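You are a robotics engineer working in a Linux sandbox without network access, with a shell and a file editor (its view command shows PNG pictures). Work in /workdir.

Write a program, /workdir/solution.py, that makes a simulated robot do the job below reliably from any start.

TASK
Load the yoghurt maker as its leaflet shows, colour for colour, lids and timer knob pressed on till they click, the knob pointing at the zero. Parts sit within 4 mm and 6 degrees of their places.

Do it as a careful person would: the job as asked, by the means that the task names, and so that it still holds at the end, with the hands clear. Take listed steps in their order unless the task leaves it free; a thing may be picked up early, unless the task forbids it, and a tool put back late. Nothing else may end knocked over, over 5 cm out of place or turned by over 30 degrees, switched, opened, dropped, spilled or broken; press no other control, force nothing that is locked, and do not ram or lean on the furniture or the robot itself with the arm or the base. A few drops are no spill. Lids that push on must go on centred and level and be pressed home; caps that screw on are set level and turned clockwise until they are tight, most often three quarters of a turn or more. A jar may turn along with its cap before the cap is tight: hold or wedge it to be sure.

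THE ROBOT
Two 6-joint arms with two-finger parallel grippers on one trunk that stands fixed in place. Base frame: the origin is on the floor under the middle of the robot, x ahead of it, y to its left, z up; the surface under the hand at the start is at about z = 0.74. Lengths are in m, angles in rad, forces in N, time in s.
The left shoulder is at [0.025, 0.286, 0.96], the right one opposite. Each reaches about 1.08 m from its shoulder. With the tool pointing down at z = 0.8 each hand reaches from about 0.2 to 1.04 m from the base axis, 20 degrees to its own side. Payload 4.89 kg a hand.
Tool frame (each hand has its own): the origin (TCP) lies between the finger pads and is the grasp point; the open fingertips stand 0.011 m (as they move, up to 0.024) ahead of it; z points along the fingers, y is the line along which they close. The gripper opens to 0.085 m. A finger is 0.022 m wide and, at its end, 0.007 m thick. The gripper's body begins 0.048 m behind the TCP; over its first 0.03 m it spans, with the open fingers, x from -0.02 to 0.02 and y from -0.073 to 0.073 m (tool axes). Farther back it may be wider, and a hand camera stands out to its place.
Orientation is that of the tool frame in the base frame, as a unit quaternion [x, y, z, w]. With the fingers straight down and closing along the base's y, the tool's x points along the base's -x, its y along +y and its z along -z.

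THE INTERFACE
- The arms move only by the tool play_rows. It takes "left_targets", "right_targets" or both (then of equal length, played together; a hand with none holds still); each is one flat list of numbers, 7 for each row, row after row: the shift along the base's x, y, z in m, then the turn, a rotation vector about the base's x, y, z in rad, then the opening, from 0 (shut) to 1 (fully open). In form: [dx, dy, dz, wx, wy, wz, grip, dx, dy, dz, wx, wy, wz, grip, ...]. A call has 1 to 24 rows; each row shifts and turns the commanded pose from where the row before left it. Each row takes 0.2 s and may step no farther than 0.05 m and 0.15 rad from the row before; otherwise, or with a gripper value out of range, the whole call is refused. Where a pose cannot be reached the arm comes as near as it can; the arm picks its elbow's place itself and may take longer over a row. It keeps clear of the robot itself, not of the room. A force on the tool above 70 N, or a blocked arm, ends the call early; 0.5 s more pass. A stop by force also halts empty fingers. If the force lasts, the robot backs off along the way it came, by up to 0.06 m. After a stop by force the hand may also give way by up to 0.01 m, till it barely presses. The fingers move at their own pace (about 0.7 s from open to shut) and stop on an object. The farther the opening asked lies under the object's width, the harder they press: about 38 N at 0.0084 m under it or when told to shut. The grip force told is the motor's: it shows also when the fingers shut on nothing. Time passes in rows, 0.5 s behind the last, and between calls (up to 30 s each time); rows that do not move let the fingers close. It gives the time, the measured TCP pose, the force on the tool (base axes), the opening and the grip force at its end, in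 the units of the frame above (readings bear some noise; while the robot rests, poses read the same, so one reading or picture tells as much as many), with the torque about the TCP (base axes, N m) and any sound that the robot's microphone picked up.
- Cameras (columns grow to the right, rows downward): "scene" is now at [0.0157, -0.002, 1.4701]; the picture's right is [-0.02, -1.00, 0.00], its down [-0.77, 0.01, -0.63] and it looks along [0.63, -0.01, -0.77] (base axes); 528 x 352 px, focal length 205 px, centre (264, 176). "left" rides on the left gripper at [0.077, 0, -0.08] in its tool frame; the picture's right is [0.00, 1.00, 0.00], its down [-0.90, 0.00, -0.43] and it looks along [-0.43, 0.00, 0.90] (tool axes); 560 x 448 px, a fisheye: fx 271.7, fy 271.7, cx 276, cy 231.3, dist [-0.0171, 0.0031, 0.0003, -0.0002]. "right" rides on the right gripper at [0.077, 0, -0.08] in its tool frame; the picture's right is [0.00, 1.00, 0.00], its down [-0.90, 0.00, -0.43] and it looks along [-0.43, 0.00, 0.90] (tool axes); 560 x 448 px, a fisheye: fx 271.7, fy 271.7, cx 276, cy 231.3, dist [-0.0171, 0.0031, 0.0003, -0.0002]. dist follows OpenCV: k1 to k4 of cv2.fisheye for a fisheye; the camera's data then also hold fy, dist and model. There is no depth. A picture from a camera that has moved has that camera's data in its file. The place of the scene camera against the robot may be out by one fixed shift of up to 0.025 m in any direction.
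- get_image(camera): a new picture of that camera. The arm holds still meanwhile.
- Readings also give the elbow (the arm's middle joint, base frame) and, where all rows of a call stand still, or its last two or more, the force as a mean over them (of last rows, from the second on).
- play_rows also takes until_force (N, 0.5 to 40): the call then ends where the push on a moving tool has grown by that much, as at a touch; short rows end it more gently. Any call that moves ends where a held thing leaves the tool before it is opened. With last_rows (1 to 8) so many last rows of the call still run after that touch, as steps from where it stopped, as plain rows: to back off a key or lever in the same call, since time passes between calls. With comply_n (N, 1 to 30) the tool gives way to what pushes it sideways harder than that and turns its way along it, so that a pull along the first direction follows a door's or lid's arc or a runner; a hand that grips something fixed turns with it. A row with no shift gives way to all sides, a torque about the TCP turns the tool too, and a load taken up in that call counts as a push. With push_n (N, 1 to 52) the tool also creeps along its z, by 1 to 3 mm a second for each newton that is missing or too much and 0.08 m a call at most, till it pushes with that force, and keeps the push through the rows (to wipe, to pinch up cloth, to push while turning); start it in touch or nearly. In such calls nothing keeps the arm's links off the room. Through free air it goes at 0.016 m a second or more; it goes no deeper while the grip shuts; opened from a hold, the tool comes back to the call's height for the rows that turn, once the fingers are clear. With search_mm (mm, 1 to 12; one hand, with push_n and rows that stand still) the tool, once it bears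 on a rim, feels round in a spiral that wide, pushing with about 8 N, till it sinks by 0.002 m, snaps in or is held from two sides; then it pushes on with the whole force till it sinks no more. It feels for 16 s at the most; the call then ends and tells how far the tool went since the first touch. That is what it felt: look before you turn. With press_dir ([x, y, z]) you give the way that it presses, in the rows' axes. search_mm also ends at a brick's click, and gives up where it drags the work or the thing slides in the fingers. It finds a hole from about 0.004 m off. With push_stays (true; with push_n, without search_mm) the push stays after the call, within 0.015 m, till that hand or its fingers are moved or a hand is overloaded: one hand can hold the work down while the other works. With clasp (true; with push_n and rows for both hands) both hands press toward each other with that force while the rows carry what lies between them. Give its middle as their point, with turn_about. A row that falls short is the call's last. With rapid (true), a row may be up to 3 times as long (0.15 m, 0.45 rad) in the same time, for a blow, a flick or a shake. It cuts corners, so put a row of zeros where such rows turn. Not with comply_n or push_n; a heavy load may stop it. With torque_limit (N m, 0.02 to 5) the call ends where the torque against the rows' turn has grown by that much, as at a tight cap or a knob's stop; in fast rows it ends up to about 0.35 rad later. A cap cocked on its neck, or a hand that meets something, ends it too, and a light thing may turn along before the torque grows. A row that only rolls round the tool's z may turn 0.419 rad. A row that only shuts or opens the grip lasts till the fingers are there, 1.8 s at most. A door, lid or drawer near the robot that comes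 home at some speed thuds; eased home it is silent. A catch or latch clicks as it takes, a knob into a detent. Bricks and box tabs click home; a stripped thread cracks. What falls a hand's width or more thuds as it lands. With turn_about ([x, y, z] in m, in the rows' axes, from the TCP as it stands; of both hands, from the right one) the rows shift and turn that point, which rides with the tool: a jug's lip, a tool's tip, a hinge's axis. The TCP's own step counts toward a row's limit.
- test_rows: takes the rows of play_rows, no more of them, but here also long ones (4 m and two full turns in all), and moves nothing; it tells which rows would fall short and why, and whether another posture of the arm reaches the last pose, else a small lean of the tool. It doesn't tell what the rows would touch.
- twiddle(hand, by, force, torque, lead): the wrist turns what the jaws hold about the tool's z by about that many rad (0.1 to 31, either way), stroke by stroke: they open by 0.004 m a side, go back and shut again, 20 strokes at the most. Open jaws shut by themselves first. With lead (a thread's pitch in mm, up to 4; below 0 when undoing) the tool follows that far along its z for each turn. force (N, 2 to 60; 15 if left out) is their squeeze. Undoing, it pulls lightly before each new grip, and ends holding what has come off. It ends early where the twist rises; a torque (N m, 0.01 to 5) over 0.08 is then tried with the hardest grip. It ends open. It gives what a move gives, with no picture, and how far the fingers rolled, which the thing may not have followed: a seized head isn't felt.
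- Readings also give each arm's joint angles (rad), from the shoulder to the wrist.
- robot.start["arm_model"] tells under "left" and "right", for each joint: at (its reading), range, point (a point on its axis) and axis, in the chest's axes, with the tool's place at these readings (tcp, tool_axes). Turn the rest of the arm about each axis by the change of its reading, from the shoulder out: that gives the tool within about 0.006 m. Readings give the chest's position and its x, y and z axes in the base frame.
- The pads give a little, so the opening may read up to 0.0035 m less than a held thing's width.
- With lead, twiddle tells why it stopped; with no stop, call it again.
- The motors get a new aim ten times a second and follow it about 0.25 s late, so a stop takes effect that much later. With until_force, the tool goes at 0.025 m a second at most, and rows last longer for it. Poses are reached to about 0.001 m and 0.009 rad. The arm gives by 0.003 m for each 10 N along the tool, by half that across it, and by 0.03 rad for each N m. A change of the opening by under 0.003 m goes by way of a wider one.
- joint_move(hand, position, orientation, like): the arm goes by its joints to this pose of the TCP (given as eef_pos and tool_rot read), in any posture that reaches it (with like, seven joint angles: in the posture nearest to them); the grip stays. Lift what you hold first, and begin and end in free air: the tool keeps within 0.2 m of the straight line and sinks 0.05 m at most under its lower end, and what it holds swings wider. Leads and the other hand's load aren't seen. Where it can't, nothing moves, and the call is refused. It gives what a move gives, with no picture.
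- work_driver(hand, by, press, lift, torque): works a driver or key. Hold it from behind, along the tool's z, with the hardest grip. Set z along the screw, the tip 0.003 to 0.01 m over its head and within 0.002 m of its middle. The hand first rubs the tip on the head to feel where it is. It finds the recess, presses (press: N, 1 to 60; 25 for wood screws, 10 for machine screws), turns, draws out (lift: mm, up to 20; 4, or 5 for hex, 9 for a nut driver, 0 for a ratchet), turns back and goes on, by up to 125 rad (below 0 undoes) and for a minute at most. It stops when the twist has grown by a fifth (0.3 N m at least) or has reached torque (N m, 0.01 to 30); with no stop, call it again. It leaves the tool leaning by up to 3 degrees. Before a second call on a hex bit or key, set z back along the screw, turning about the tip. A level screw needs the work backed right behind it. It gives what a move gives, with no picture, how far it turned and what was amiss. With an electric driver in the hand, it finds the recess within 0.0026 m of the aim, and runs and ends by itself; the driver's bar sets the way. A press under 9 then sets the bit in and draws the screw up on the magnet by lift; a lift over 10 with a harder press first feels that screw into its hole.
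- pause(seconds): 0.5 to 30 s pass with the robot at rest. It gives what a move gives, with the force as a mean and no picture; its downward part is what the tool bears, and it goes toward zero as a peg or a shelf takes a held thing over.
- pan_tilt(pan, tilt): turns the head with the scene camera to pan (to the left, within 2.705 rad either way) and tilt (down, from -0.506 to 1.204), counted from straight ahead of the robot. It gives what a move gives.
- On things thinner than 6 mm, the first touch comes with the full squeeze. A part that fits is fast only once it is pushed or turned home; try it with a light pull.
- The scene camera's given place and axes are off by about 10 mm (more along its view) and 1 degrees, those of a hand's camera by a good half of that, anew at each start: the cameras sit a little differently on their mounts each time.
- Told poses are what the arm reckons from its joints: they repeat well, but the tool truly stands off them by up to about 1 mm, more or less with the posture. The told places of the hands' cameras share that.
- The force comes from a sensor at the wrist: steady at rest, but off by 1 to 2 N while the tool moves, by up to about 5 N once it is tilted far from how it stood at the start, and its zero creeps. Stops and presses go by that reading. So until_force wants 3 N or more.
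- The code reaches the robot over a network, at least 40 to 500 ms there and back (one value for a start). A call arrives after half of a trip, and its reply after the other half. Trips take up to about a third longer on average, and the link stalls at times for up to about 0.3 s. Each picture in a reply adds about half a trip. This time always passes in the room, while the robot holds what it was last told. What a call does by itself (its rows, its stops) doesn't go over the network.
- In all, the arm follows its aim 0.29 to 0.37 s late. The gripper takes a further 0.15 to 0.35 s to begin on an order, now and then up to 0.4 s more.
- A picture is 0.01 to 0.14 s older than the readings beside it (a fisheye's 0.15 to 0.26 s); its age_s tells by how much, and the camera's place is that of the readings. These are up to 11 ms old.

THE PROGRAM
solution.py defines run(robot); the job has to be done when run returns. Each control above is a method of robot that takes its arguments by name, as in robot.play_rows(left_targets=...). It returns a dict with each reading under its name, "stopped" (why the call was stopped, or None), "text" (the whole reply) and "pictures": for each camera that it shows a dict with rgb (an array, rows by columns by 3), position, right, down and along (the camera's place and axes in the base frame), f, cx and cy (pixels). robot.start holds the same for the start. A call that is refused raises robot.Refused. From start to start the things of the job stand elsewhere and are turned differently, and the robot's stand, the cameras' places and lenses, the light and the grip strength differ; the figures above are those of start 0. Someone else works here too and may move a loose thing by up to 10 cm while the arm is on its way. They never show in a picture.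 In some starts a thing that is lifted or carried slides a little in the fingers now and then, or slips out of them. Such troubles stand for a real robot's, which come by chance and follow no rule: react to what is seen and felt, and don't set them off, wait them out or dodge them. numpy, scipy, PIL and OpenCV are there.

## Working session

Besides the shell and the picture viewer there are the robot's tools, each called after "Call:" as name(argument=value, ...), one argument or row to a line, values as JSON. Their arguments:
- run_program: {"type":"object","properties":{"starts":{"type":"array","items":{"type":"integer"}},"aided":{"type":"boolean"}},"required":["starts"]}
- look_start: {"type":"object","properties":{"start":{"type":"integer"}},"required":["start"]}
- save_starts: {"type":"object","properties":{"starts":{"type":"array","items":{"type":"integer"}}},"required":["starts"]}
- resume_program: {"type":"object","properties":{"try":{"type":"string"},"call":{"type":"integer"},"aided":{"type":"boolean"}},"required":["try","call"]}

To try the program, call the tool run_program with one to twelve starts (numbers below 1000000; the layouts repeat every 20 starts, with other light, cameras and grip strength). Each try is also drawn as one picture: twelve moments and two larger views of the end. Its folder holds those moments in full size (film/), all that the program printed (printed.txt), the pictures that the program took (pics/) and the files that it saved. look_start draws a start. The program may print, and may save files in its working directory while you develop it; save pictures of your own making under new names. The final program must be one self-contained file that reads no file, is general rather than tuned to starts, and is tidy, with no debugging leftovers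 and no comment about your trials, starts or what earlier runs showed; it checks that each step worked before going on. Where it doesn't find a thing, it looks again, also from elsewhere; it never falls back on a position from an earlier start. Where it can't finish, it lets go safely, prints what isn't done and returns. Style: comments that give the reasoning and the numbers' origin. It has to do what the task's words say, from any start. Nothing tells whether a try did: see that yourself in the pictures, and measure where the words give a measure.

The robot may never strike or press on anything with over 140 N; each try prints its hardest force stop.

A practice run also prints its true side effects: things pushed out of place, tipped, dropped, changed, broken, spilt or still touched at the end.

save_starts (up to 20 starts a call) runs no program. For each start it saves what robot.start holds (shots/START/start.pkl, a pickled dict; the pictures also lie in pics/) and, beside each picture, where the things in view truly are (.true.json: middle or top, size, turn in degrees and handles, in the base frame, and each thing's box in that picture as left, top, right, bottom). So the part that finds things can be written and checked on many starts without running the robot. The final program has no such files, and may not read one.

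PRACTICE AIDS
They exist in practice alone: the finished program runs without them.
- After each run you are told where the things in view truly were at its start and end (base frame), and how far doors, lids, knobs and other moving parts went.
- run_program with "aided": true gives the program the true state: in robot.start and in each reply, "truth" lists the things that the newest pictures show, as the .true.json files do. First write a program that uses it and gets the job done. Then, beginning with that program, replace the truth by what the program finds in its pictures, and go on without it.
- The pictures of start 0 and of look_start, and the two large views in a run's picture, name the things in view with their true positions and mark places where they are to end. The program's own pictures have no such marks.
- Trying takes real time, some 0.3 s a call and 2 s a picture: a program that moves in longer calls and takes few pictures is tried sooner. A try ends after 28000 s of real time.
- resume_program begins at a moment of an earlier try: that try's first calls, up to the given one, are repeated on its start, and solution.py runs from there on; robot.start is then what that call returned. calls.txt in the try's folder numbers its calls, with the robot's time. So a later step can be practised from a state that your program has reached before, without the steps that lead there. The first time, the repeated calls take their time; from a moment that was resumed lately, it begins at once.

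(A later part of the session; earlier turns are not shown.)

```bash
    middles = np.repeat(points[np.argsort(-likeness)[:3000]], 30, 0)
    axes = unit(random.normal(size=middles.shape))
    for spread, blur, soft in ((0.001, 2, 1), (0.004, 1.5, 1.5), (0.0025, 1, 2),
                               (0.0015, 0.5, 3), (0.001, 0.3, 4), (0.0005, 0.3, 4)):
        middles = middles + spread * random.normal(size=middles.shape)
        axes = unit(axes + spread / 0.025 * random.normal(size=axes.shape)) * random.choice([-1, 1], (len(axes), 1))
        scores = free(middles) * over_views(views, middles, lambda view, chosen: view.contour_scores(
            part, middles[chosen], axes[chosen], blur, soft))
        fittest = np.repeat(np.argsort(-scores)[:300], 30)
        middles, axes = middles[fittest], axes[fittest]
    # Only a pot's contour tells its top from its foot. The others are taken to lie with their tops rather up.
    return Fallen(part, middles[0], axes[0] * (1 if part.kind is POT else np.sign(axes[0, 2]))), scores.max()


def red_bar(view, knob):
    """The direction of the red pointer on the knob's face, and how much redder than the face it is."""
    face = np.mgrid[-0.014:0.014:113j, -0.014:0.014:113j, :1].reshape(3, -1).T
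    face = face[np.linalg.norm(face, axis=1) < 0.014]
    rgb = view.sample(view.rgb, view.project(knob.at + 0.0185 * UP + face))
    red = (rgb[:, 0] - rgb[:, 1]) / (rgb.sum(1) + 0.05)
    red -= np.median(red)
    strength = np.percentile(red, 98)
    weight = np.clip(red / max(strength, 1e-6) - 0.5, 0, 0.3) + 1e-9
    # The bar's long axis gives the line, whatever the error in the knob's place; its side gives the sense.
    axis = np.linalg.eigh(np.cov(face.T, aweights=weight))[1][:, -1]
    axis *= np.sign(weight @ face @ axis)
    return np.arctan2(axis[1], axis[0]), strength


def overturned(views, thing, others):
    """Whether a lid shows its hollow, or the knob its bare underside."""
    if thing.kind not in (LID, KNOB):
        return False
    rim, middle = (thing.at + ring(share * thing.kind.width / 2, thing.kind.height)[:, :3] for share in (0.77, 0.27))
    views = [view for view in nearest_first(views, thing) if view.shows(rim, others).all()][:3]
    if not views:
        return False
    if thing.kind is KNOB:
        return max(red_bar(view, thing)[1] for view in views) < 0.05  # a pointer is 0.06 or more redder
    shades = [np.divide(*(np.median(at_pixels(view.rgb, view.project(points)).sum(1)) for points in (rim, middle)))
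              for view in views]
    return np.median(shades) < 0.93  # a flat top is evenly lit; a hollow is a sixth darker by its wall


EOF
cat > p2.py <<'EOF'
# ------------------------------------------------------------------------------------------------------- moving

OPEN = 0.085  # the gripper's full opening
HOVER = 0.89  # height of the TCP at which the fingertips, up to 0.024 below it, clear the tallest part
CLEAR = 0.022  # room kept under what is carried, which may slide down in the fingers
ROLL = 2.98  # the last joint turns 3.05 either way, by the arm's model; the rest is margin


@dataclass(frozen=True, eq=False)
class Pose:
    """A pose of the hand. The fingers always close along a level line; lean tips them forward about it."""
    at: np.ndarray
    yaw: float
    lean: float = 0.0

    @property
    def axes(self):
        c, s = np.cos(self.lean), np.sin(self.lean)
        return spin(self.yaw) @ np.array([[-c, 0, s], [0, 1, 0], [-s, 0, -c]])

    def raised(self, by):
        return replace(self, at=self.at + by * UP)

    def at_height(self, z):
        return self.raised(z - self.at[2])


def glide(start, goal, stride, turn=0.12):
    """Poses from start to goal, no more than stride and turn apart."""
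    swing = abs(goal.yaw - start.yaw) + abs(goal.lean - start.lean)
    count = int(max(np.linalg.norm(goal.at - start.at) / stride, swing / turn)) + 1
    return [Pose(start.at + t * (goal.at - start.at), start.yaw + t * (goal.yaw - start.yaw),
                 start.lean + t * (goal.lean - start.lean)) for t in np.arange(1, count + 1) / count]


def fingertip(gap):
    """How far the tips stand ahead of the TCP: they swing on links, from 0.011 when open to 0.024 when shut."""
    return np.sqrt(0.0575 ** 2 - (gap / 2 - 0.0057) ** 2) - 0.033


def finger(gap, side):
    """Points on one finger in the tool frame: 18 on its pad, then those on its links and its half of the body."""
    tip, inner = fingertip(gap), gap / 2
    sections = [(0.011, inner, tip), (0.011, inner + 0.007, tip), (0.011, inner + 0.014, tip - 0.008),
                (0.011, inner + 0.014, tip - 0.022), (0.011, inner, tip - 0.038),
                (0.014, inner + 0.018, tip - 0.038), (0.014, inner + 0.031, tip - 0.054),
                (0.02, inner + 0.033, -0.05), (0.02, inner, -0.05), (0.02, 0.073, -0.075)]
    return np.array([(k * x, side * y, z) for x, y, z in sections for k in (-1, 0, 1)])


# The gripper's housing with the camera and its bracket, as spheres in the tool frame: x, y, z and radius.
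HOUSING = np.array([(0, 0, z, 0.042) for z in (-0.11, -0.15, -0.19)]
                   + [(0.082, 0, -0.098, 0.024), (0.055, 0, -0.11, 0.02), (-0.04, 0, -0.1, 0.028)])
# From the arm's model: TCP to wrist, the wrist's own link, the forearm's offset to the side, upper arm and forearm.
HAND, WRIST_LINK, OFFSET, SPAN = 0.242, 0.1, 0.134, 0.817
CAMERA_AHEAD, CAMERA_ABOVE = 0.077, 0.08  # the hand camera's place from the TCP


def holding_pose(thing, yaw, lean=0.0):
    """The hand's pose with the pads on the thing's sides."""
    # A leaning fingertip, 0.022 wide, dips with one corner, and its pad's middle stays 0.007 behind it.
    ahead = spin(yaw)[:, 0]
    tips = thing.at + (thing.kind.tips + 0.011 * abs(np.sin(lean))) * UP + 0.007 * np.sin(lean) * ahead
    return Pose(tips - fingertip(thing.kind.width) * Pose(tips, yaw, lean).axes[:, 2], yaw, lean)


class Arm:
    """One arm with its gripper and camera."""

    def __init__(self, robot, side):
        self.robot, self.side, self.reply = robot, side, robot.start
        self.sign = 1 if side == 'left' else -1
        self.base = np.add(robot.start['chest position'], robot.start['arm_model'][side]['point'][0])
        self.rest = Pose(np.array([0.38, 0.5 * self.sign, 1.1]), 0.0)  # clear of the other arm and the head's view
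        self.gap = OPEN  # the opening last asked for
        self.mount, self.cast = np.zeros(6), np.zeros(2)  # the camera's calibration
        self.load = None  # what the fingers hold, placed from the TCP
        self.clicked = False
        self.aim = self.pose.at  # the commanded place, from which the rows count

    def reading(self, name):
        return self.reply[f'{self.side}_{name}']

    @property
    def pose(self):
        _, y, z = Rotation.from_quat(self.reading('tool_rot')).as_matrix().T
        yaw = np.arctan2(-y[0], y[1])
        lean = np.arctan2(z @ spin(yaw)[:, 0], -z[2])
        return self.unwound(Pose(np.array(self.reading('eef_pos')), yaw, lean))

    def heading(self, pose):
        """The direction of the upright plane in which the arm bends."""
        x, y, _ = pose.at - HAND * pose.axes[:, 2] - self.base
        return np.arctan2(y, x) + self.sign * np.arcsin(min(1, OFFSET / np.hypot(x, y)))

    def unwound(self, pose):
        """The pose with its yaw counted from the arm's heading, so that no turn crosses the last joint's stop."""
        heading = self.heading(pose)
        return replace(pose, yaw=heading + wrap(pose.yaw - heading))

    def within_roll(self, pose, limit=ROLL):
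        for _ in range(4):  # a leaning hand changes the heading a little as it turns
            heading = self.heading(pose)
            pose = replace(pose, yaw=heading + np.clip(pose.yaw - heading, -limit, limit))
        return pose

    def posture(self, pose):
        """Reach to spare, roll to spare, and the wrist and the forearm's end as spheres."""
        heading, z = self.heading(pose), pose.axes[:, 2]
        out, side, _ = spin(heading).T
        link = np.cross(z, side)
        link /= np.linalg.norm(link)
        wrist = pose.at - HAND * z
        bend = wrist - WRIST_LINK * link
        span = np.hypot((bend - self.base) @ out, bend[2] - self.base[2])
        forearm = bend + self.sign * OFFSET * side
        centres = [wrist, bend, bend - 0.025 * link, (bend + forearm) / 2,
                   *(forearm + share * (self.base - forearm) for share in (0, 0.1, 0.2, 0.3))]
        # The hand leans out of the arm's plane by at most 35 degrees towards the forearm and 62 away from it.
        # Farther on, the wrist nears a posture in which a small step of the hand swings the joints widely.
        fold = self.sign * z @ side
        reach = min(SPAN - span, span - 0.2, 0.2 * (0.58 - fold), 0.2 * (0.88 + fold))
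        return reach, ROLL - abs(wrap(pose.yaw - heading)), np.c_[centres, [0.048] * len(centres)]

    def body(self, pose, gap, load=None):
        """All that moves with the hand, as spheres."""
        fingers = np.vstack([finger(gap, 1), finger(gap, -1)]) @ pose.axes.T + pose.at
        points = np.vstack([fingers, load.shell()]) if load else fingers
        return np.vstack([np.c_[points, np.zeros(len(points))], self.posture(pose)[2],
                          np.c_[HOUSING[:, :3] @ pose.axes.T + pose.at, HOUSING[:, 3]]])

    def headroom(self, pose):
        """How far the hand may sink before its housing or wrist comes within 12 mm of the table."""
        z, radius = self.body(pose, OPEN)[:, 2:].T
        return (z - radius)[radius > 0].min() - TABLE - 0.012

    def hold(self, thing):
        pose = self.pose
        self.load = replace(thing, at=(thing.at - pose.at) @ spin(pose.yaw), yaw=thing.yaw - pose.yaw)

    def carried(self, pose=None):
        """The load, if any, as it stands with the hand at the pose."""
        pose = pose or self.pose
        return self.load and replace(self.load, at=pose.at + spin(pose.yaw) @ self.load.at,
                                     yaw=pose.yaw + self.load.yaw)

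    def delivering(self, target, yaw, lean):
        """The hand's pose that brings the load to the target's place."""
        return Pose(target.at - spin(yaw) @ self.load.at, yaw, lean)

    def rows(self, poses):
        """The shifts and turns that lead through the poses."""
        places = [self.aim, *(pose.at for pose in poses)]
        now = Rotation.from_quat(self.reading('tool_rot')).as_matrix()
        axes = Rotation.from_matrix([now, *(pose.axes for pose in poses)])
        return np.c_[np.diff(places, axis=0), (axes[1:] * axes[:-1].inv()).as_rotvec()]

    def send(self, control, rows, **options):
        flat = [float(value) for row in rows for value in (*row, self.gap / OPEN)]
        try:
            return control(**{f'{self.side}_targets': flat}, **options)
        except self.robot.Refused as refusal:
            raise Trouble(f'a move of the {self.side} hand was refused: {refusal}') from refusal

    def passes(self, way):
        """Whether the robot finds the way, thinned out to one call's 24 rows, in reach and clear of its body."""
        rows = self.rows(way[::-(len(way) // 24 + 1)][::-1])
        return 'every row is in reach' in self.send(self.robot.test_rows, rows)['text']

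    def play(self, rows, **options):
        """Play one call's rows and tell why it was stopped, if it was."""
        self.reply = self.send(self.robot.play_rows, rows, **options)
        self.clicked |= 'snap' in self.reply['text']
        # Poses are reached to 1 mm. Within that the summed rows tell the aim better than the reading does;
        # beyond it, or after a stop, the aim has changed.
        self.aim = self.aim + np.sum(rows, 0)[:3]
        stopped, error = self.reply['stopped'], self.pose.at - self.aim
        self.aim += error * (1 if stopped or np.linalg.norm(error) > 0.0016 else 0.2)
        if np.linalg.norm(error) > 0.015 and not stopped and 'push_n' not in options:
            raise Trouble(f'the {self.side} hand fell short')
        return stopped

    def follow(self, way, stride=0.04, **options):
        """Go through the poses in straight lines and tell why the hand was stopped, if it was."""
        corners = [self.pose, *map(self.unwound, way)]
        rows = []
        for row in self.rows([pose for a, b in zip(corners, corners[1:]) for pose in glide(a, b, stride)]):
            parts = int(np.linalg.norm(row[3:]) / 0.149) + 1  # a row may turn 0.15 at most
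            rows += [row / parts] * parts
        rows.append(np.zeros(6))  # lets the arm catch up with its aim
        for first in range(0, len(rows), 24):
            if self.play(rows[first:first + 24], **options):
                return self.reply['stopped']
        return None

    def move(self, *way, **options):
        """Follow a way on which nothing should stop the hand."""
        stopped = self.follow(way, **options)
        if stopped:
            raise Trouble(f'the {self.side} hand was stopped: {stopped}')

    def grip(self, gap):
        self.gap = float(np.clip(gap, 0, OPEN))
        self.play([np.zeros(6)])

    def lifted_way(self, corners, things):
        """The way through the corners, raised over each thing that it passes within 13 mm of."""
        way = [corners[0]] + [self.within_roll(p) for a, b in zip(corners, corners[1:]) for p in glide(a, b, 0.02)]
        floor = TABLE + CLEAR - self.load.at[2] if self.load else HOVER
        heights = []
        for pose in way:
            body = self.body(pose, self.reading('finger_gap'), self.carried(pose))
            beside, above = (d - body[:, 3:] for d in distances(body, things))
            heights.append(max(floor, pose.at[2] + np.max(CLEAR - above[beside < 0.013], initial=-1)))
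        heights = maximum_filter1d(heights, 3)  # up a step early and down a step late, as the arm cuts corners
        if not self.load:
            heights = np.maximum(heights, [pose.at[2] for pose in way])
        return [pose.at_height(z) for pose, z in zip(way, heights)]

    def travel(self, goal, things, over_table=None):
        """Go to the goal clear of the things. A load takes the lowest way, so that it cannot fall far."""
        start, goal = self.pose, self.unwound(goal)
        middle, line = (start.at + goal.at) / 2, goal.at - start.at
        # Besides the straight way there is one by a hub near the shoulder, where the hand has reach to turn.
        hub = self.base + (middle - self.base) * min(1, 0.6 / apart(middle, self.base))
        hub[2], lean = middle[2], np.clip(0, *sorted([start.lean, goal.lean]))
        vias = [(), (Pose(hub, start.yaw, lean), Pose(hub, goal.yaw, lean))]
        if self.load:  # lanes to either side may lead round a tall thing instead of over it
            aside = np.cross(line, UP) / (np.hypot(*line[:2]) + 1e-9)
            lanes = [(start.at + a * line + offset * aside, start.at + b * line + offset * aside)
                     for offset in (-0.12, -0.08, -0.04, 0.04, 0.08, 0.12) for a, b in ((0, 0.6), (0.2, 0.8), (0.4, 1))]
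            vias += [(replace(start, at=a), replace(goal, at=b)) for a, b in lanes if over_table(a) and over_table(b)]
        ways = [self.lifted_way([start, *via, goal], things) + [goal] for via in vias]
        spare = min(0.001, self.posture(start)[0] - 0.002)  # a hand at the end of its reach may still leave it
        lowest = min(pose.at[2] for way in ways for pose in way)
        # Each step costs its height, and 0.015 on top, so that of two low ways the shorter wins.
        for way in sorted(ways, key=lambda poses: sum(pose.at[2] - lowest + 0.015 for pose in poses)):
            if all(self.posture(pose)[0] > spare for pose in way) and self.passes(way):
                return self.move(*way, stride=0.03 if self.load else 0.045)
        raise Trouble(f'the {self.side} hand has no clear way')

    def look(self):
        """A new picture from the hand, with its own fingers ruled out."""
        view = View(self.robot.get_image(camera=self.side)['pictures'][self.side], self.mount, self.cast)
        pose, gap = self.pose, self.reading('finger_gap')
        for side in (1, -1):
            corners = finger(gap, side)
            view.cover(corners[:18] @ pose.axes.T + pose.at)
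            view.cover(np.vstack([corners[12:], [0.02, 0, -0.07]]) @ pose.axes.T + pose.at)
        return view


EOF
cat > p3.py <<'EOF'
# ------------------------------------------------------------------------------------------------------ the job

# The leaflet's steps, as the parts' places in the maker's frame. From left to right each row gets a pink, a brown
# and a white pot, then a red, a brown and a blue lid, which overlaps its pot by 0.01; the back row comes first.
# Then the knob, pointing at the zero on its left, and last the hood, whose rim sinks round the tray.
STEPS = [Thing(kind, np.array([*well, z]), colour=colour)
         for row in (WELLS[:3], WELLS[3:])
         for kind, z in ((POT, WELL_FLOOR), (LID, WELL_FLOOR + 0.056))
         for well, colour in zip(row, ('pink', 'brown', 'white') if kind is POT else ('red', 'brown', 'blue'))]
STEPS += [Thing(KNOB, np.array([*SHAFT, CONSOLE]), np.pi), Thing(HOOD, np.array([0, 0, WELL_FLOOR]))]
KNOB_TOLERANCE = np.radians(6)  # the task's
ATTEMPTS = 5  # at each step

# Places over the table, out from the maker to each hand's side, from which the camera sees every part from several
# directions. The second set is used when the first leaves a part missing.
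VIEWPOINTS = [((0.06, -0.04), (0.24, -0.05), (0.22, 0.12), (0.04, 0.12)),
              ((0.15, 0.2), (0.32, 0.15), (0.34, 0.0), (0.15, -0.13))]
ENTRY = {POT: 0.022, LID: 0.011, KNOB: 0.012, HOOD: 0.07}  # how far each part overlaps what it goes into or onto
YAWS = np.radians(np.arange(-180, 180, 5))
LEANS = np.radians([0, 10, -10, 18, -18, -26, -34, -42, -48, -54])  # leaning, the hand reaches up to 0.14 farther
TIGHT, ROOMY = 0.008, 0.014  # the opening beyond a part's width: to let go between the pots, and to take hold
# Touches, above the 3 N that the force sensor needs: an unexpected one, the table under a part, and a part's seat.
BUMP, LANDING, SEATING = 6, 4, 5


class Job:
    """What is known of the table, and the steps that change it."""

    def __init__(self, robot):
        self.robot = robot
        self.arms = Arm(robot, 'left'), Arm(robot, 'right')
        self.active = None  # the one arm that is over the table
        self.maker = self.backdrop = None
        self.bounds = None  # of the area where the parts were found, which is thus known to be table
        self.origin = None  # where the held part was picked up, and with what yaw
        self.loose, self.fallen, self.done, self.faults = [], [], [], []

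    def place_of(self, step):
        return replace(step, at=self.maker.point(*step.at), yaw=self.maker.yaw + step.yaw)

    def things(self, *but):
        """Everything on the table, the maker and the backdrop first."""
        return [self.maker, self.backdrop, *map(self.place_of, self.done),
                *(thing for thing in self.loose if thing not in but),
                *(fallen.bulk() for fallen in self.fallen if fallen not in but)]

    def over_table(self, point):
        low, high = self.bounds
        return np.all(np.abs(self.backdrop.local(point)[:2] - (low + high) / 2) < (high - low) / 2 - 0.025)

    def use(self, arm):
        """Send the other arm to rest, so that the two never meet."""
        if self.active not in (None, arm):
            self.active.travel(self.active.rest, self.things())
        self.active = arm

    # Finding things

    def look_from(self, arm, x, y, height, turn=0.0):
        """A picture from this place in the maker's frame, or from as near to it as the arm comes."""
        self.use(arm)
        yaw = self.maker.yaw + turn
        pose = Pose(self.maker.point(x, y, height - CAMERA_ABOVE) + CAMERA_AHEAD * spin(yaw)[:, 0], yaw)
        while arm.posture(pose)[0] < 0.015 and apart(pose.at, arm.base) > 0.5:
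            pose = replace(pose, at=pose.at + 0.01 * (arm.base - pose.at) * [1, 1, 0])
        arm.travel(arm.within_roll(arm.unwound(pose), 2.8), self.things())
        return arm.look()

    def begin(self):
        """Take the hands out of the head's view and find the maker, turning the head if need be."""
        views = [View(picture) for picture in self.robot.start['pictures'].values()]
        for arm in self.arms:
            arm.move(arm.pose.at_height(arm.rest.at[2]), arm.rest)
        for pan in (0.0, 0.4, -0.4):
            self.robot.pan_tilt(pan=pan, tilt=0.885)  # down at the middle of the hands' reach
            views.append(View(self.robot.get_image(camera='scene')['pictures']['scene']))
            try:
                return self.measure_maker(views)
            except Trouble as trouble:
                print(f'Looking again: {trouble}.')
                self.use(None)
                views = []
        raise Trouble('the maker cannot be found')

    def measure_maker(self, overviews):
        """Search all of the hands' reach for the maker, then calibrate each hand's camera on it."""
        self.maker = best_maker([match for view in overviews for match in search(
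            [view], MAKER, [0.6, 0, TABLE], 0.35, np.radians(np.arange(0, 360, 4)), 0.004)])
        self.backdrop = replace(self.maker, kind=BACKDROP)
        for arm in self.arms:
            views = [self.look_from(arm, 0, -0.03, 0.32)]
            self.maker = best_maker(search(views, MAKER, self.maker.at, 0.08, around(self.maker.yaw, 8, 2)))
            views += [self.look_from(arm, *spot) for spot in (
                (0.04, 0.0, 0.24, 1.2), (0.0, -0.04, 0.24, 2.4), (-0.05, -0.02, 0.3, 1.6),
                (-0.04, 0.02, 0.24, -0.6), (0.05, -0.03, 0.28, -1.5), (0.0, 0.03, 0.24, -2.4))]
            arm.mount, self.maker = calibrate(views, self.maker)
            # The white console gives the colour cast of this camera and this light.
            console = self.maker.point(0, SHAFT[1], 0) + frame(0.11, 0.018, CONSOLE)[:, :3] @ spin(self.maker.yaw).T
            arm.cast += tint(views, console)
        self.backdrop = replace(self.maker, kind=BACKDROP)

    def survey(self):
        """Find the maker and all parts that are still to go in."""
        views = []
        for spots in VIEWPOINTS:
            for arm in sorted(self.arms, key=lambda a: a is not self.active):
                arm.grip(OPEN)
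                views += [self.look_from(arm, -arm.sign * x, y, 0.31) for x, y in spots]
            self.recognise(views)
            if not self.missing():
                break
        if self.bounds is None:
            local = [self.backdrop.local(point) for thing in (self.maker, *self.loose) for point in thing.shell()]
            self.bounds = np.min(local, 0)[:2], np.max(local, 0)[:2]
        for part in self.missing():
            self.look_for(part, views)

    def missing(self):
        wanted = [step for step in STEPS if step not in self.done]
        for thing in self.loose + [fallen.part for fallen in self.fallen]:
            wanted.remove(next(step for step in wanted if str(step) == str(thing)))
        return wanted

    def recognise(self, views):
        """Find the maker, which may have been moved by 0.1, and the parts that stand on the table."""
        self.loose, self.fallen = [], []
        rough = best_maker(search(views, MAKER, self.maker.at, 0.12, around(self.maker.yaw, 30, 2), least=0.2))
        self.maker = fit(views, rough, 'xyr', [replace(step, at=rough.point(*step.at)) for step in self.done])[0]
        for kind in (POT, HOOD, LID, KNOB):  # the tall ones first, as their feet could pass for the flat ones
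            wanted = [step.colour for step in STEPS if step.kind is kind and step not in self.done]
            found = self.find(views, kind, len(wanted))
            if kind is KNOB:
                found = [replace(knob, yaw=red_bar(nearest_first(views, knob)[0], knob)[0]) for knob in found]
            if kind in (POT, LID) and found:
                found = self.coloured(views, found, wanted)
            for thing in found:
                if overturned(views, thing, self.things()):
                    self.fallen.append(Fallen(thing, thing.at + kind.height / 2 * UP, -UP))
                else:
                    self.loose.append(thing)

    def find(self, views, kind, count):
        """Up to count things of the kind, on free table within 0.45 of the maker."""
        if not count:
            return []
        yaws, cell = (around(0, 90, 3), 0.003) if kind is HOOD else ((0.0,), 0.002)
        taken = self.things()
        roughs = [thing for _, thing in search(views, kind, self.maker.point(0, 0.06, 0), 0.45, yaws, cell, 0.25)
                  if distances(thing.at[None], taken)[0].min() > 0.01]
        fits = sorted((fit(views, rough, 'xyr' if kind is HOOD else 'xy') for rough in roughs[:count + 6]),
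                      key=lambda item: -item[1])
        return [thing for thing, share in fits[:count] if share > 0.46]  # chance edges fit less than half

    def coloured(self, views, found, colours):
        """The things with the colours shared out among them, which is safer than judging each alone."""
        kind = found[0].kind
        face = np.vstack([ring(radius, kind.outline[0, 2], count=12)[:, :3] for radius in (0.005, 0.01, 0.015)])
        tints = [tint(views, thing.at + face, [t for t in self.things() + found if t is not thing]) for thing in found]
        costs = [[np.sum((seen - kind.tints[colour]) ** 2) for colour in colours] for seen in tints]
        return [replace(found[i], colour=colours[j]) for i, j in zip(*linear_sum_assignment(costs))]

    def look_for(self, part, views):
        """Look for a missing part lying any way round, on the table or on other things."""
        (left, front), (right, back) = self.bounds[0] - 0.03, self.bounds[1] + 0.03
        lowest = HOOD.tips if part.kind is HOOD else part.kind.thickness / 2
        points = np.mgrid[left:right:0.007, front:back:0.007, lowest:lowest + 0.12:0.007].reshape(3, -1).T
        points = self.backdrop.at + points @ spin(self.backdrop.yaw).T
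        sunk = TRAY - WELL_FLOOR if part.kind in (POT, LID) else 0  # these may stick in a well
        solids = [replace(self.maker, at=self.maker.at - sunk * UP), *self.things()[1:]]
        for view, twin in product(views, solids):
            if str(twin) == str(part):
                view.cover(twin.shell())
        fallen, score = find_fallen(views, part, points, solids)
        if score > 0.26:  # what other things' edges make up by chance stays under a quarter
            self.fallen.append(fallen)

    def refind(self, view, thing, span, drops=(0.0,)):
        """The thing's exact place from one close picture, in which a third of its outline has to fit."""
        seen, share = locate(view, thing, span, drops)
        if share < 0.33:
            raise Trouble(f'the {thing} is not where it should be')
        return replace(seen, yaw=red_bar(view, seen)[0]) if thing.kind is KNOB else seen

    # Choosing a hold

    def strain(self, arm, pose, lift, gap, things):
        """How awkward the pose is for the arm; infinite if it cannot take it and lift from it.

        The weights rank the drawbacks: worst is less than 15 mm of room, then less than 25 mm of reach to spare,
        then a lean, a last joint near its stop and a change of hands.
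        """
        over = pose.at_height(max(HOVER, pose.at[2] + lift))
        (reach, roll, _), (reach_over, _, _) = arm.posture(pose), arm.posture(over)
        reach = min(reach, reach_over)
        if reach < 0.004 or roll < 0.005:
            return np.inf
        body = arm.body(pose, gap)
        room = (np.maximum(*distances(body, things)) - body[:, 3:]).min(0)
        if room.min() < 0.001 or arm.headroom(pose) < 0:
            return np.inf
        return (4 * np.sum(np.maximum(1 - room / 0.015, 0) ** 2) + 3 * max(1 - reach / 0.025, 0) ** 2
                + 2 * abs(pose.lean) + 0.1 * (ROLL - roll) + max(0.75 - roll / 0.3, 0) + 0.3 * (arm is not self.active))

    def effort(self, arm, thing, yaw, lean, things, play):
        """The strain of holding the thing so, with the fingers open by play more than its width."""
        lift = max(0.045, ENTRY[thing.kind] + CLEAR)
        return self.strain(arm, holding_pose(thing, yaw, lean), lift, thing.kind.width + play, things)

    def direct_plan(self, thing, target, but):
        """The easiest single hold from thing to target: its cost, the arm, the yaws at both ends and the lean.

        A round part may be turned freely on the way; the knob and the hood have to end turned as their targets.
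        What is pressed on needs an upright hand, and so does the look at a pot in the fingers.
        """
        things, plans = self.things(but), [(np.inf,)]
        keyed = thing.kind in (KNOB, HOOD)
        yaws = thing.yaw + np.array([0, np.pi]) if thing.kind is HOOD else YAWS
        ends = yaws + (target.yaw - thing.yaw) if keyed else yaws
        for arm, lean in product(self.arms, LEANS[:5] if thing.kind is HOOD else (0.0,)):
            take = np.array([self.effort(arm, thing, yaw, lean, things, ROOMY) for yaw in yaws])
            # The camera is wanted over the maker's middle, so that it sees the wells past the load.
            put = np.array([self.effort(arm, target, yaw, lean, things, TIGHT)
                            + 8 * apart(target.at - CAMERA_AHEAD * spin(yaw)[:, 0], self.maker.at) for yaw in ends])
            i, j = ((take + put).argmin(),) * 2 if keyed else (take.argmin(), put.argmin())
            plans.append((take[i] + put[j], arm, yaws[i], ends[j], lean))
        return min(plans, key=lambda plan: plan[0])

    def best_grasp(self, thing, things):
        """The easiest hold of any kind on the thing: its cost, the arm, the yaw and the lean."""
        yaws = thing.yaw + np.array([0, np.pi]) if thing.kind is HOOD else YAWS
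        return min(((self.effort(arm, thing, yaw, lean, things, ROOMY), arm, yaw, lean)
                    for arm in self.arms for lean in LEANS for yaw in yaws), key=lambda grasp: grasp[0])

    def free_spots(self, thing, others):
        """Places for the thing, well within the table; the near ones with 35 mm of room for fingers come first."""
        (left, front), (right, back) = self.bounds[0] + 0.07, self.bounds[1] - 0.07
        spots = [replace(thing, at=self.backdrop.point(x, y, 0))
                 for x in np.arange(left, right, 0.02) for y in np.arange(front, back, 0.02)]
        shells = np.vstack([other.shell() for other in others])
        rooms = [min(distances(spot.shell(), others)[0].min(), distances(shells, [spot])[0].min()) for spot in spots]
        costs = [apart(spot.at, thing.at) + 10 * max(0.035 - room, 0) for spot, room in zip(spots, rooms)]
        return [spots[i] for i in np.argsort(costs) if rooms[i] > 0.012]

    def handy(self, thing):
        """Whether the thing is well within the 0.92 that an upright hand reaches."""
        return min(apart(thing.at, arm.base) for arm in self.arms) < 0.86

    # Handling upright parts

    def pick(self, arm, thing, yaw, lean):
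        """Take the thing, looking at it from above and again between the fingers, as it may have been moved."""
        self.use(arm)
        arm.grip(thing.kind.width + ROOMY)
        pose = holding_pose(thing, yaw, lean)
        arm.travel(pose.at_height(max(HOVER, pose.at[2] + 0.06)), self.things())
        seen = self.refind(arm.look(), thing, 0.012)
        if thing.kind is HOOD:
            yaw += wrap(seen.yaw - thing.yaw)
        pose = holding_pose(seen, yaw, lean)
        arm.move(pose.at_height(arm.pose.at[2]))
        arm.move(pose, stride=0.01, until_force=BUMP)
        seen = self.refind(arm.look(), seen, 0.006)
        if apart(holding_pose(seen, yaw, lean).at, pose.at) > 0.001:
            arm.move(holding_pose(seen, yaw, lean))
        across = pose.axes[:, 1]  # along this line the closing fingers centre the thing
        centred = replace(seen, at=seen.at + across * ((arm.pose.at - seen.at) @ across))
        self.close_on(arm, centred, thing.kind.width, 0.003)
        self.loose.remove(thing)
        self.origin = seen, yaw
        arm.move(arm.pose.raised(0.015), stride=0.01)

    def close_on(self, arm, thing, width, doubt):
        """Grip with the full squeeze, and check the opening, which reads 1 mm less as the pads give."""
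        arm.grip(width - 0.012)
        if abs(arm.reading('finger_gap') - width + 0.001) > doubt:
            raise Trouble(f'the fingers did not close on the {thing}')
        arm.hold(thing)

    def release(self, arm, play=TIGHT):
        """Open the fingers, rise straight off the load and tell where it was left."""
        thing = arm.carried()
        arm.grip(arm.reading('finger_gap') + play)
        arm.load = self.origin = None
        arm.move(arm.pose.at_height(max(HOVER, arm.pose.at[2] + 0.05)), stride=0.02)
        return thing

    def set_down(self, arm, spot, yaw):
        pose = arm.delivering(spot, yaw, arm.pose.lean)
        arm.travel(pose.raised(CLEAR), self.things(), self.over_table)
        arm.follow([pose.raised(-0.006)], stride=0.003, until_force=LANDING)
        thing = self.release(arm)
        self.loose.append(replace(thing, at=np.array([*thing.at[:2], TABLE])))
        return self.loose[-1]

    def shift(self, thing, suits):
        """Move the thing to the first free spot that suits, and tell where it then stands."""
        things = self.things(thing)
        cost, arm, yaw, lean = self.best_grasp(thing, things)
        turns = (0.0,) if thing.kind is HOOD else around(0, 60, 10)
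        for spot in self.free_spots(thing, things) if cost < np.inf else ():
            cost, turn = min((self.effort(arm, spot, yaw + turn, lean, things, TIGHT) + abs(turn), turn)
                             for turn in turns)
            spot = replace(spot, yaw=spot.yaw + turn)
            if cost < np.inf and suits(spot):
                self.pick(arm, thing, yaw, lean)
                return self.set_down(arm, spot, yaw + turn)
        raise Trouble(f'the {thing} cannot be shifted')

    def bring_near(self, thing, target):
        """Fetch a thing that no upright hand gets at, first moving aside a part that is in the way."""
        if np.isinf(self.best_grasp(thing, self.things(thing))[0]):
            for other in sorted(self.loose, key=lambda other: apart(other.at, thing.at))[1:]:
                rest = self.things(thing, other)
                if self.best_grasp(thing, rest)[0] < np.inf:
                    # A cost of 6 is a steep lean with room to spare.
                    self.shift(other, lambda spot: self.handy(spot) and self.best_grasp(thing, [*rest, spot])[0] < 6)
                    break
        return self.shift(thing, lambda spot: self.handy(spot) and self.direct_plan(spot, target, thing)[0] < np.inf)

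    def check_load(self, arm, view):
        """See that the load is still there, and where it has slid to in the fingers."""
        held = arm.carried()
        seen = self.refind(view, held, 0.007, (0, 0.004, 0.008, 0.012))
        if held.kind in (POT, HOOD) and apart(seen.at, held.at) < 0.008:
            # Their small tops tell the distance poorly. So of the line of sight, the point is taken that lies
            # nearest to a plain slide downward.
            sight = seen.at + held.kind.height * UP - view.at
            seen = replace(seen, at=seen.at + sight * ((held.at - seen.at)[:2] @ sight[:2]) / (sight[:2] @ sight[:2]))
        arm.hold(seen)
        if held.kind is not HOOD:
            view.cover(seen.shell())

    def check_maker(self, view):
        """Measure the maker in the same picture as the load, so that the arm's own errors cancel."""
        matches = search([view], MAKER, self.maker.at, 0.016, around(self.maker.yaw, 4, 1), least=0.1)
        roughs = [self.maker, *(rough for _, rough in matches[:1])]
        maker, share = max((fit([view], rough, 'xyr', self.things()[2:]) for rough in roughs), key=lambda item: item[1])
        if share < 0.35:
            raise Trouble('the maker is not where it was')
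        self.maker = maker

    def insert(self, arm, step, yaw, lean):
        """Bring the load to its place, seat it and let go."""
        kind, target = step.kind, self.place_of(step)
        pose = arm.delivering(target, yaw, lean)
        # From 0.87 up the camera has the whole tray in view.
        arm.travel(pose.at_height(max(0.87, pose.at[2] + ENTRY[kind] + CLEAR)), self.things(), self.over_table)
        view = arm.look()
        self.check_load(arm, view)
        self.check_maker(view)
        target = self.place_of(step)
        if kind in (KNOB, HOOD):
            error = wrap(target.yaw - arm.load.yaw - yaw)
            yaw += error if kind is KNOB else wrap(2 * error) / 2  # the hood fits either way round
        pose = arm.delivering(target, yaw, lean)
        arm.move(pose.at_height(arm.pose.at[2]))
        self.seat(arm, step, pose)
        self.release(arm)
        if kind in (POT, HOOD):  # these give no click, so they are checked by eye
            self.refind(arm.look(), target, 0.004)
        self.done.append(step)
        if kind is KNOB:  # once it has clicked it is fast on its shaft, and must not be forced round
            error = abs(wrap(red_bar(arm.look(), target)[0] - target.yaw))
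            if error > KNOB_TOLERANCE:
                self.faults.append(f'the knob points {np.degrees(error):.0f} degrees off the zero')

    def seat(self, arm, step, pose):
        """Lower the load to the pose, slowly from just before it engages, and press it home."""
        arm.clicked = False
        arm.follow([pose.raised(min(ENTRY[step.kind], TRAY - WELL_FLOOR) + 0.004)], stride=0.01, until_force=BUMP)
        arm.follow([pose.raised(-0.005)], stride=0.003, until_force=SEATING)
        clicks = step.kind in (LID, KNOB)
        if not clicks and arm.pose.at[2] - pose.at[2] > 0.004:  # it stands on a rim: feel round for the way in
            arm.play([np.zeros(6)] * 2, push_n=10, search_mm=6, press_dir=[0, 0, -1])
        for force in (10, 18):  # no more than the pads hold by friction, about 20 N
            if clicks and not arm.clicked:
                arm.play([np.zeros(6)] * 5, push_n=force)
        # A load that has slid in the fingers leaves the hand higher, but less so than a pot on a well's rim.
        if arm.pose.at[2] - pose.at[2] > 0.015 or (clicks and not arm.clicked):
            raise Trouble(f'the {step} did not go home')

    def do(self, step):
        """Put in whichever of the fitting parts is the easiest to handle."""
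        target = self.place_of(step)
        options = [thing for thing in self.loose if str(thing) == str(step)]
        if not options:
            raise Trouble(f'no {step} stands ready')
        if step.kind is HOOD:
            target = replace(target, yaw=options[0].yaw + wrap(2 * (target.yaw - options[0].yaw)) / 2)
        plan, thing = min(((self.direct_plan(t, target, t), t) for t in options),
                          key=lambda option: (option[0][0], apart(option[1].at, target.at)))
        if np.isinf(plan[0]):
            thing = self.bring_near(thing, target)
            plan = self.direct_plan(thing, target, thing)
            if np.isinf(plan[0]):
                raise Trouble(f'no hand can bring the {thing} to its place')
        _, arm, yaw, end, lean = plan
        self.pick(arm, thing, yaw, lean)
        self.insert(arm, step, end, lean)

    # Standing up what has fallen

    def fallen_grasps(self, fallen):
        """Holds on a fallen part, each with its width and with the leans (and their costs) at which to let go.

        Held across its axis, a part is stood up by a change of lean. Where the hand cannot lean so far, the part
        is, at a high cost, only laid on its side, or a pot is taken by its ends and moved into the open; a later
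        round then stands it up. Deep holds and small leans cost least.
        """
        kind, axis = fallen.part.kind, fallen.axis
        for yaw in YAWS:
            ahead, across, _ = spin(yaw).T
            askew, tilt = abs(axis @ across), np.arctan2(axis @ ahead, axis[2])
            if askew < (0.05 if kind is HOOD else 0.3):
                width, cost = kind.width, 8 * askew
                # Laying the axis level is all that the hood's handle needs, and of no use for a lid.
                turns = [(tilt - np.sign(tilt) * np.pi / 2, 0 if kind is HOOD else 25)] * (kind is not LID)
                turns += [(tilt, 0), (tilt - np.sign(tilt) * 2 * np.pi, 0)] * (kind is not HOOD)
            elif askew > 0.98 and kind is POT:
                width, cost, turns = kind.height, 0, [(0, 22)]
            else:
                continue
            for lean, depth in product(np.radians(np.arange(-70, 46, 5)), (0.01, 0.003, -0.002, -0.005)):
                z = Pose(fallen.middle, yaw, lean).axes[:, 2]
                tips = fallen.middle + depth * z
                tips[2] = max(tips[2], TABLE + 0.003 + 0.011 * abs(np.sin(lean)))
                ends = [(cost + extra - 100 * depth + 8 * abs(lean + turn - end) + 2 * abs(end), end)
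                        for turn, extra in turns for end in np.radians(np.arange(-70, 56, 5))
                        if abs(lean + turn - end) < kind.slack]
                if ends:
                    yield Pose(tips - fingertip(width) * z, yaw, lean), width, ends

    def plan_rescue(self, fallen):
        """The cheapest hold with a free spot to go to: the arm, the pose to take, the width, the pose to let go."""
        things, kind, bulk = self.things(fallen), fallen.part.kind, fallen.bulk()
        plans = []
        for (take, width, ends), arm in product(self.fallen_grasps(fallen), self.arms):
            strain = self.strain(arm, take, 0.1, width + ROOMY, things)
            plans += [(cost + strain, arm, take, width, lean) for cost, lean in ends if strain < np.inf]
        spots, tried = self.free_spots(replace(bulk, yaw=self.maker.yaw), things)[:60:4], set()
        for _, arm, take, width, lean in sorted(plans, key=lambda plan: plan[0]):
            if (arm, lean) in tried:
                continue
            tried.add((arm, lean))
            offset = (take.at - fallen.middle) @ take.axes
            height = 0.09 if kind is HOOD else bulk.kind.height / 2 - 0.004  # of the handle's or the part's middle
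            yaws = take.yaw + self.maker.yaw - bulk.yaw + np.array([0, np.pi]) if kind is HOOD else YAWS[::3]
            puts = [Pose(spot.at + height * UP + Pose(spot.at, yaw, lean).axes @ offset, yaw, lean)
                    for spot in spots for yaw in yaws]
            # A hand that lies low may stop up to 25 mm short, to keep its housing off the table.
            puts = [put.raised(np.clip(0.001 - arm.headroom(put), 0, 0.025)) for put in puts]
            strains = [self.strain(arm, put, 0.1, width + ROOMY, things) + 5 * apart(put.at, take.at) for put in puts]
            if min(strains, default=np.inf) < np.inf:
                return arm, take, width, puts[np.argmin(strains)]
        raise Trouble(f'the fingers cannot get at the fallen {fallen.part}')

    def rescue(self, fallen):
        arm, take, width, put = self.plan_rescue(fallen)
        things, bulk = self.things(fallen), fallen.bulk()
        self.use(arm)
        arm.grip(width + ROOMY)
        arm.travel(take.at_height(max(HOVER, take.at[2] + 0.06)), self.things())
        arm.move(take, stride=0.01, until_force=BUMP)
        self.close_on(arm, bulk, width, 0.006)
        self.fallen.remove(fallen)
        arm.travel(put.raised(CLEAR), things, self.over_table)
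        arm.follow([put.raised(-min(0.025, arm.headroom(put)))], stride=0.003, until_force=LANDING)
        self.release(arm, ROOMY)

    # The course of the job

    def let_go(self):
        """Put back what the fingers still hold, or failing that lower it till it rests, and rise clear."""
        arm = self.active
        if arm.load and arm.reading('finger_gap') > arm.gap + 0.005:  # empty fingers would have closed further
            if self.origin:
                origin, self.origin = self.origin, None
                self.set_down(arm, *origin)
            else:
                arm.follow([arm.pose.at_height(TABLE + 0.02)], stride=0.005, until_force=LANDING)
        arm.load = self.origin = None
        arm.grip(arm.reading('finger_gap') + TIGHT)
        arm.follow([arm.pose.at_height(max(HOVER, arm.pose.at[2]))], stride=0.02)

    def take_stock(self):
        """With empty hands, see where everything is and stand up what has fallen, which may take several rounds."""
        self.let_go()
        self.survey()
        for _ in range(3):
            if self.fallen:
                self.rescue(self.fallen[0])
                self.survey()

    def persist(self, step):
        for attempt in range(ATTEMPTS):
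            try:
                if attempt or not self.done:
                    self.take_stock()
                return self.do(step)
            except Trouble as trouble:
                print(f'Trouble on the way to putting in the {step}: {trouble}.')
        raise Trouble(f'the {step} could not be put in')

    def withdraw(self):
        """Let go and take the hand away; a second round lowers a load that could not be put back."""
        for _ in range(2):
            try:
                if self.active:
                    self.let_go()
                return self.use(None)
            except Trouble as trouble:
                print(f'Trouble in withdrawing: {trouble}.')
        self.faults.append(f'the {self.active.side} hand is still over the table')

    def work(self):
        try:
            self.begin()
            for step in STEPS:  # they build on each other, so none is skipped
                self.persist(step)
        except Trouble as trouble:
            self.faults += [str(trouble), 'still out: ' + ', '.join(str(s) for s in STEPS if s not in self.done)]
        self.withdraw()
        print(f'Not done: {"; ".join(self.faults)}.' if self.faults else 'The yoghurt maker is loaded.')


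def run(robot):
    Job(robot).work()
EOF
cat p1.py p2.py p3.py > sol.py; rm p1.py p2.py p3.py
awk 'length>120{print FILENAME": "FNR": "length}' sol.py; wc -l sol.py
cat > astdiff.py <<'E'
import ast,sys,difflib
def norm(f):
    t=ast.parse(open(f).read())
    for n in ast.walk(t):
        if isinstance(n,(ast.FunctionDef,ast.ClassDef,ast.Module)) and ast.get_docstring(n) is not None: n.body=n.body[1:] or [ast.Pass()]
    out={}
    for n in t.body:
        if isinstance(n,ast.ClassDef):
            for m in n.body: out[n.name+'.'+getattr(m,'name',ast.unparse(m)[:12])]=ast.unparse(m)
        else: out[getattr(n,'name',ast.unparse(n).split('=')[0])]=ast.unparse(n)
    return out
a,b=norm(sys.argv[1]),norm(sys.argv[2])
for k in list(a)+[k for k in b if k not in a]:
    if a.get(k)!=b.get(k):
        print('##',k)
        for l in difflib.unified_diff(a.get(k,'').split('\n'),b.get(k,'').split('\n'),n=0,lineterm=''):
            if l[:2] not in('--','++','@@') and len(l)>1: print(l[0],l[1:].strip()[:230])
E
python3 astdiff.py sol_v3.py sol.py; python3 -m pyflakes sol.py 2>&1 | head
```

```text
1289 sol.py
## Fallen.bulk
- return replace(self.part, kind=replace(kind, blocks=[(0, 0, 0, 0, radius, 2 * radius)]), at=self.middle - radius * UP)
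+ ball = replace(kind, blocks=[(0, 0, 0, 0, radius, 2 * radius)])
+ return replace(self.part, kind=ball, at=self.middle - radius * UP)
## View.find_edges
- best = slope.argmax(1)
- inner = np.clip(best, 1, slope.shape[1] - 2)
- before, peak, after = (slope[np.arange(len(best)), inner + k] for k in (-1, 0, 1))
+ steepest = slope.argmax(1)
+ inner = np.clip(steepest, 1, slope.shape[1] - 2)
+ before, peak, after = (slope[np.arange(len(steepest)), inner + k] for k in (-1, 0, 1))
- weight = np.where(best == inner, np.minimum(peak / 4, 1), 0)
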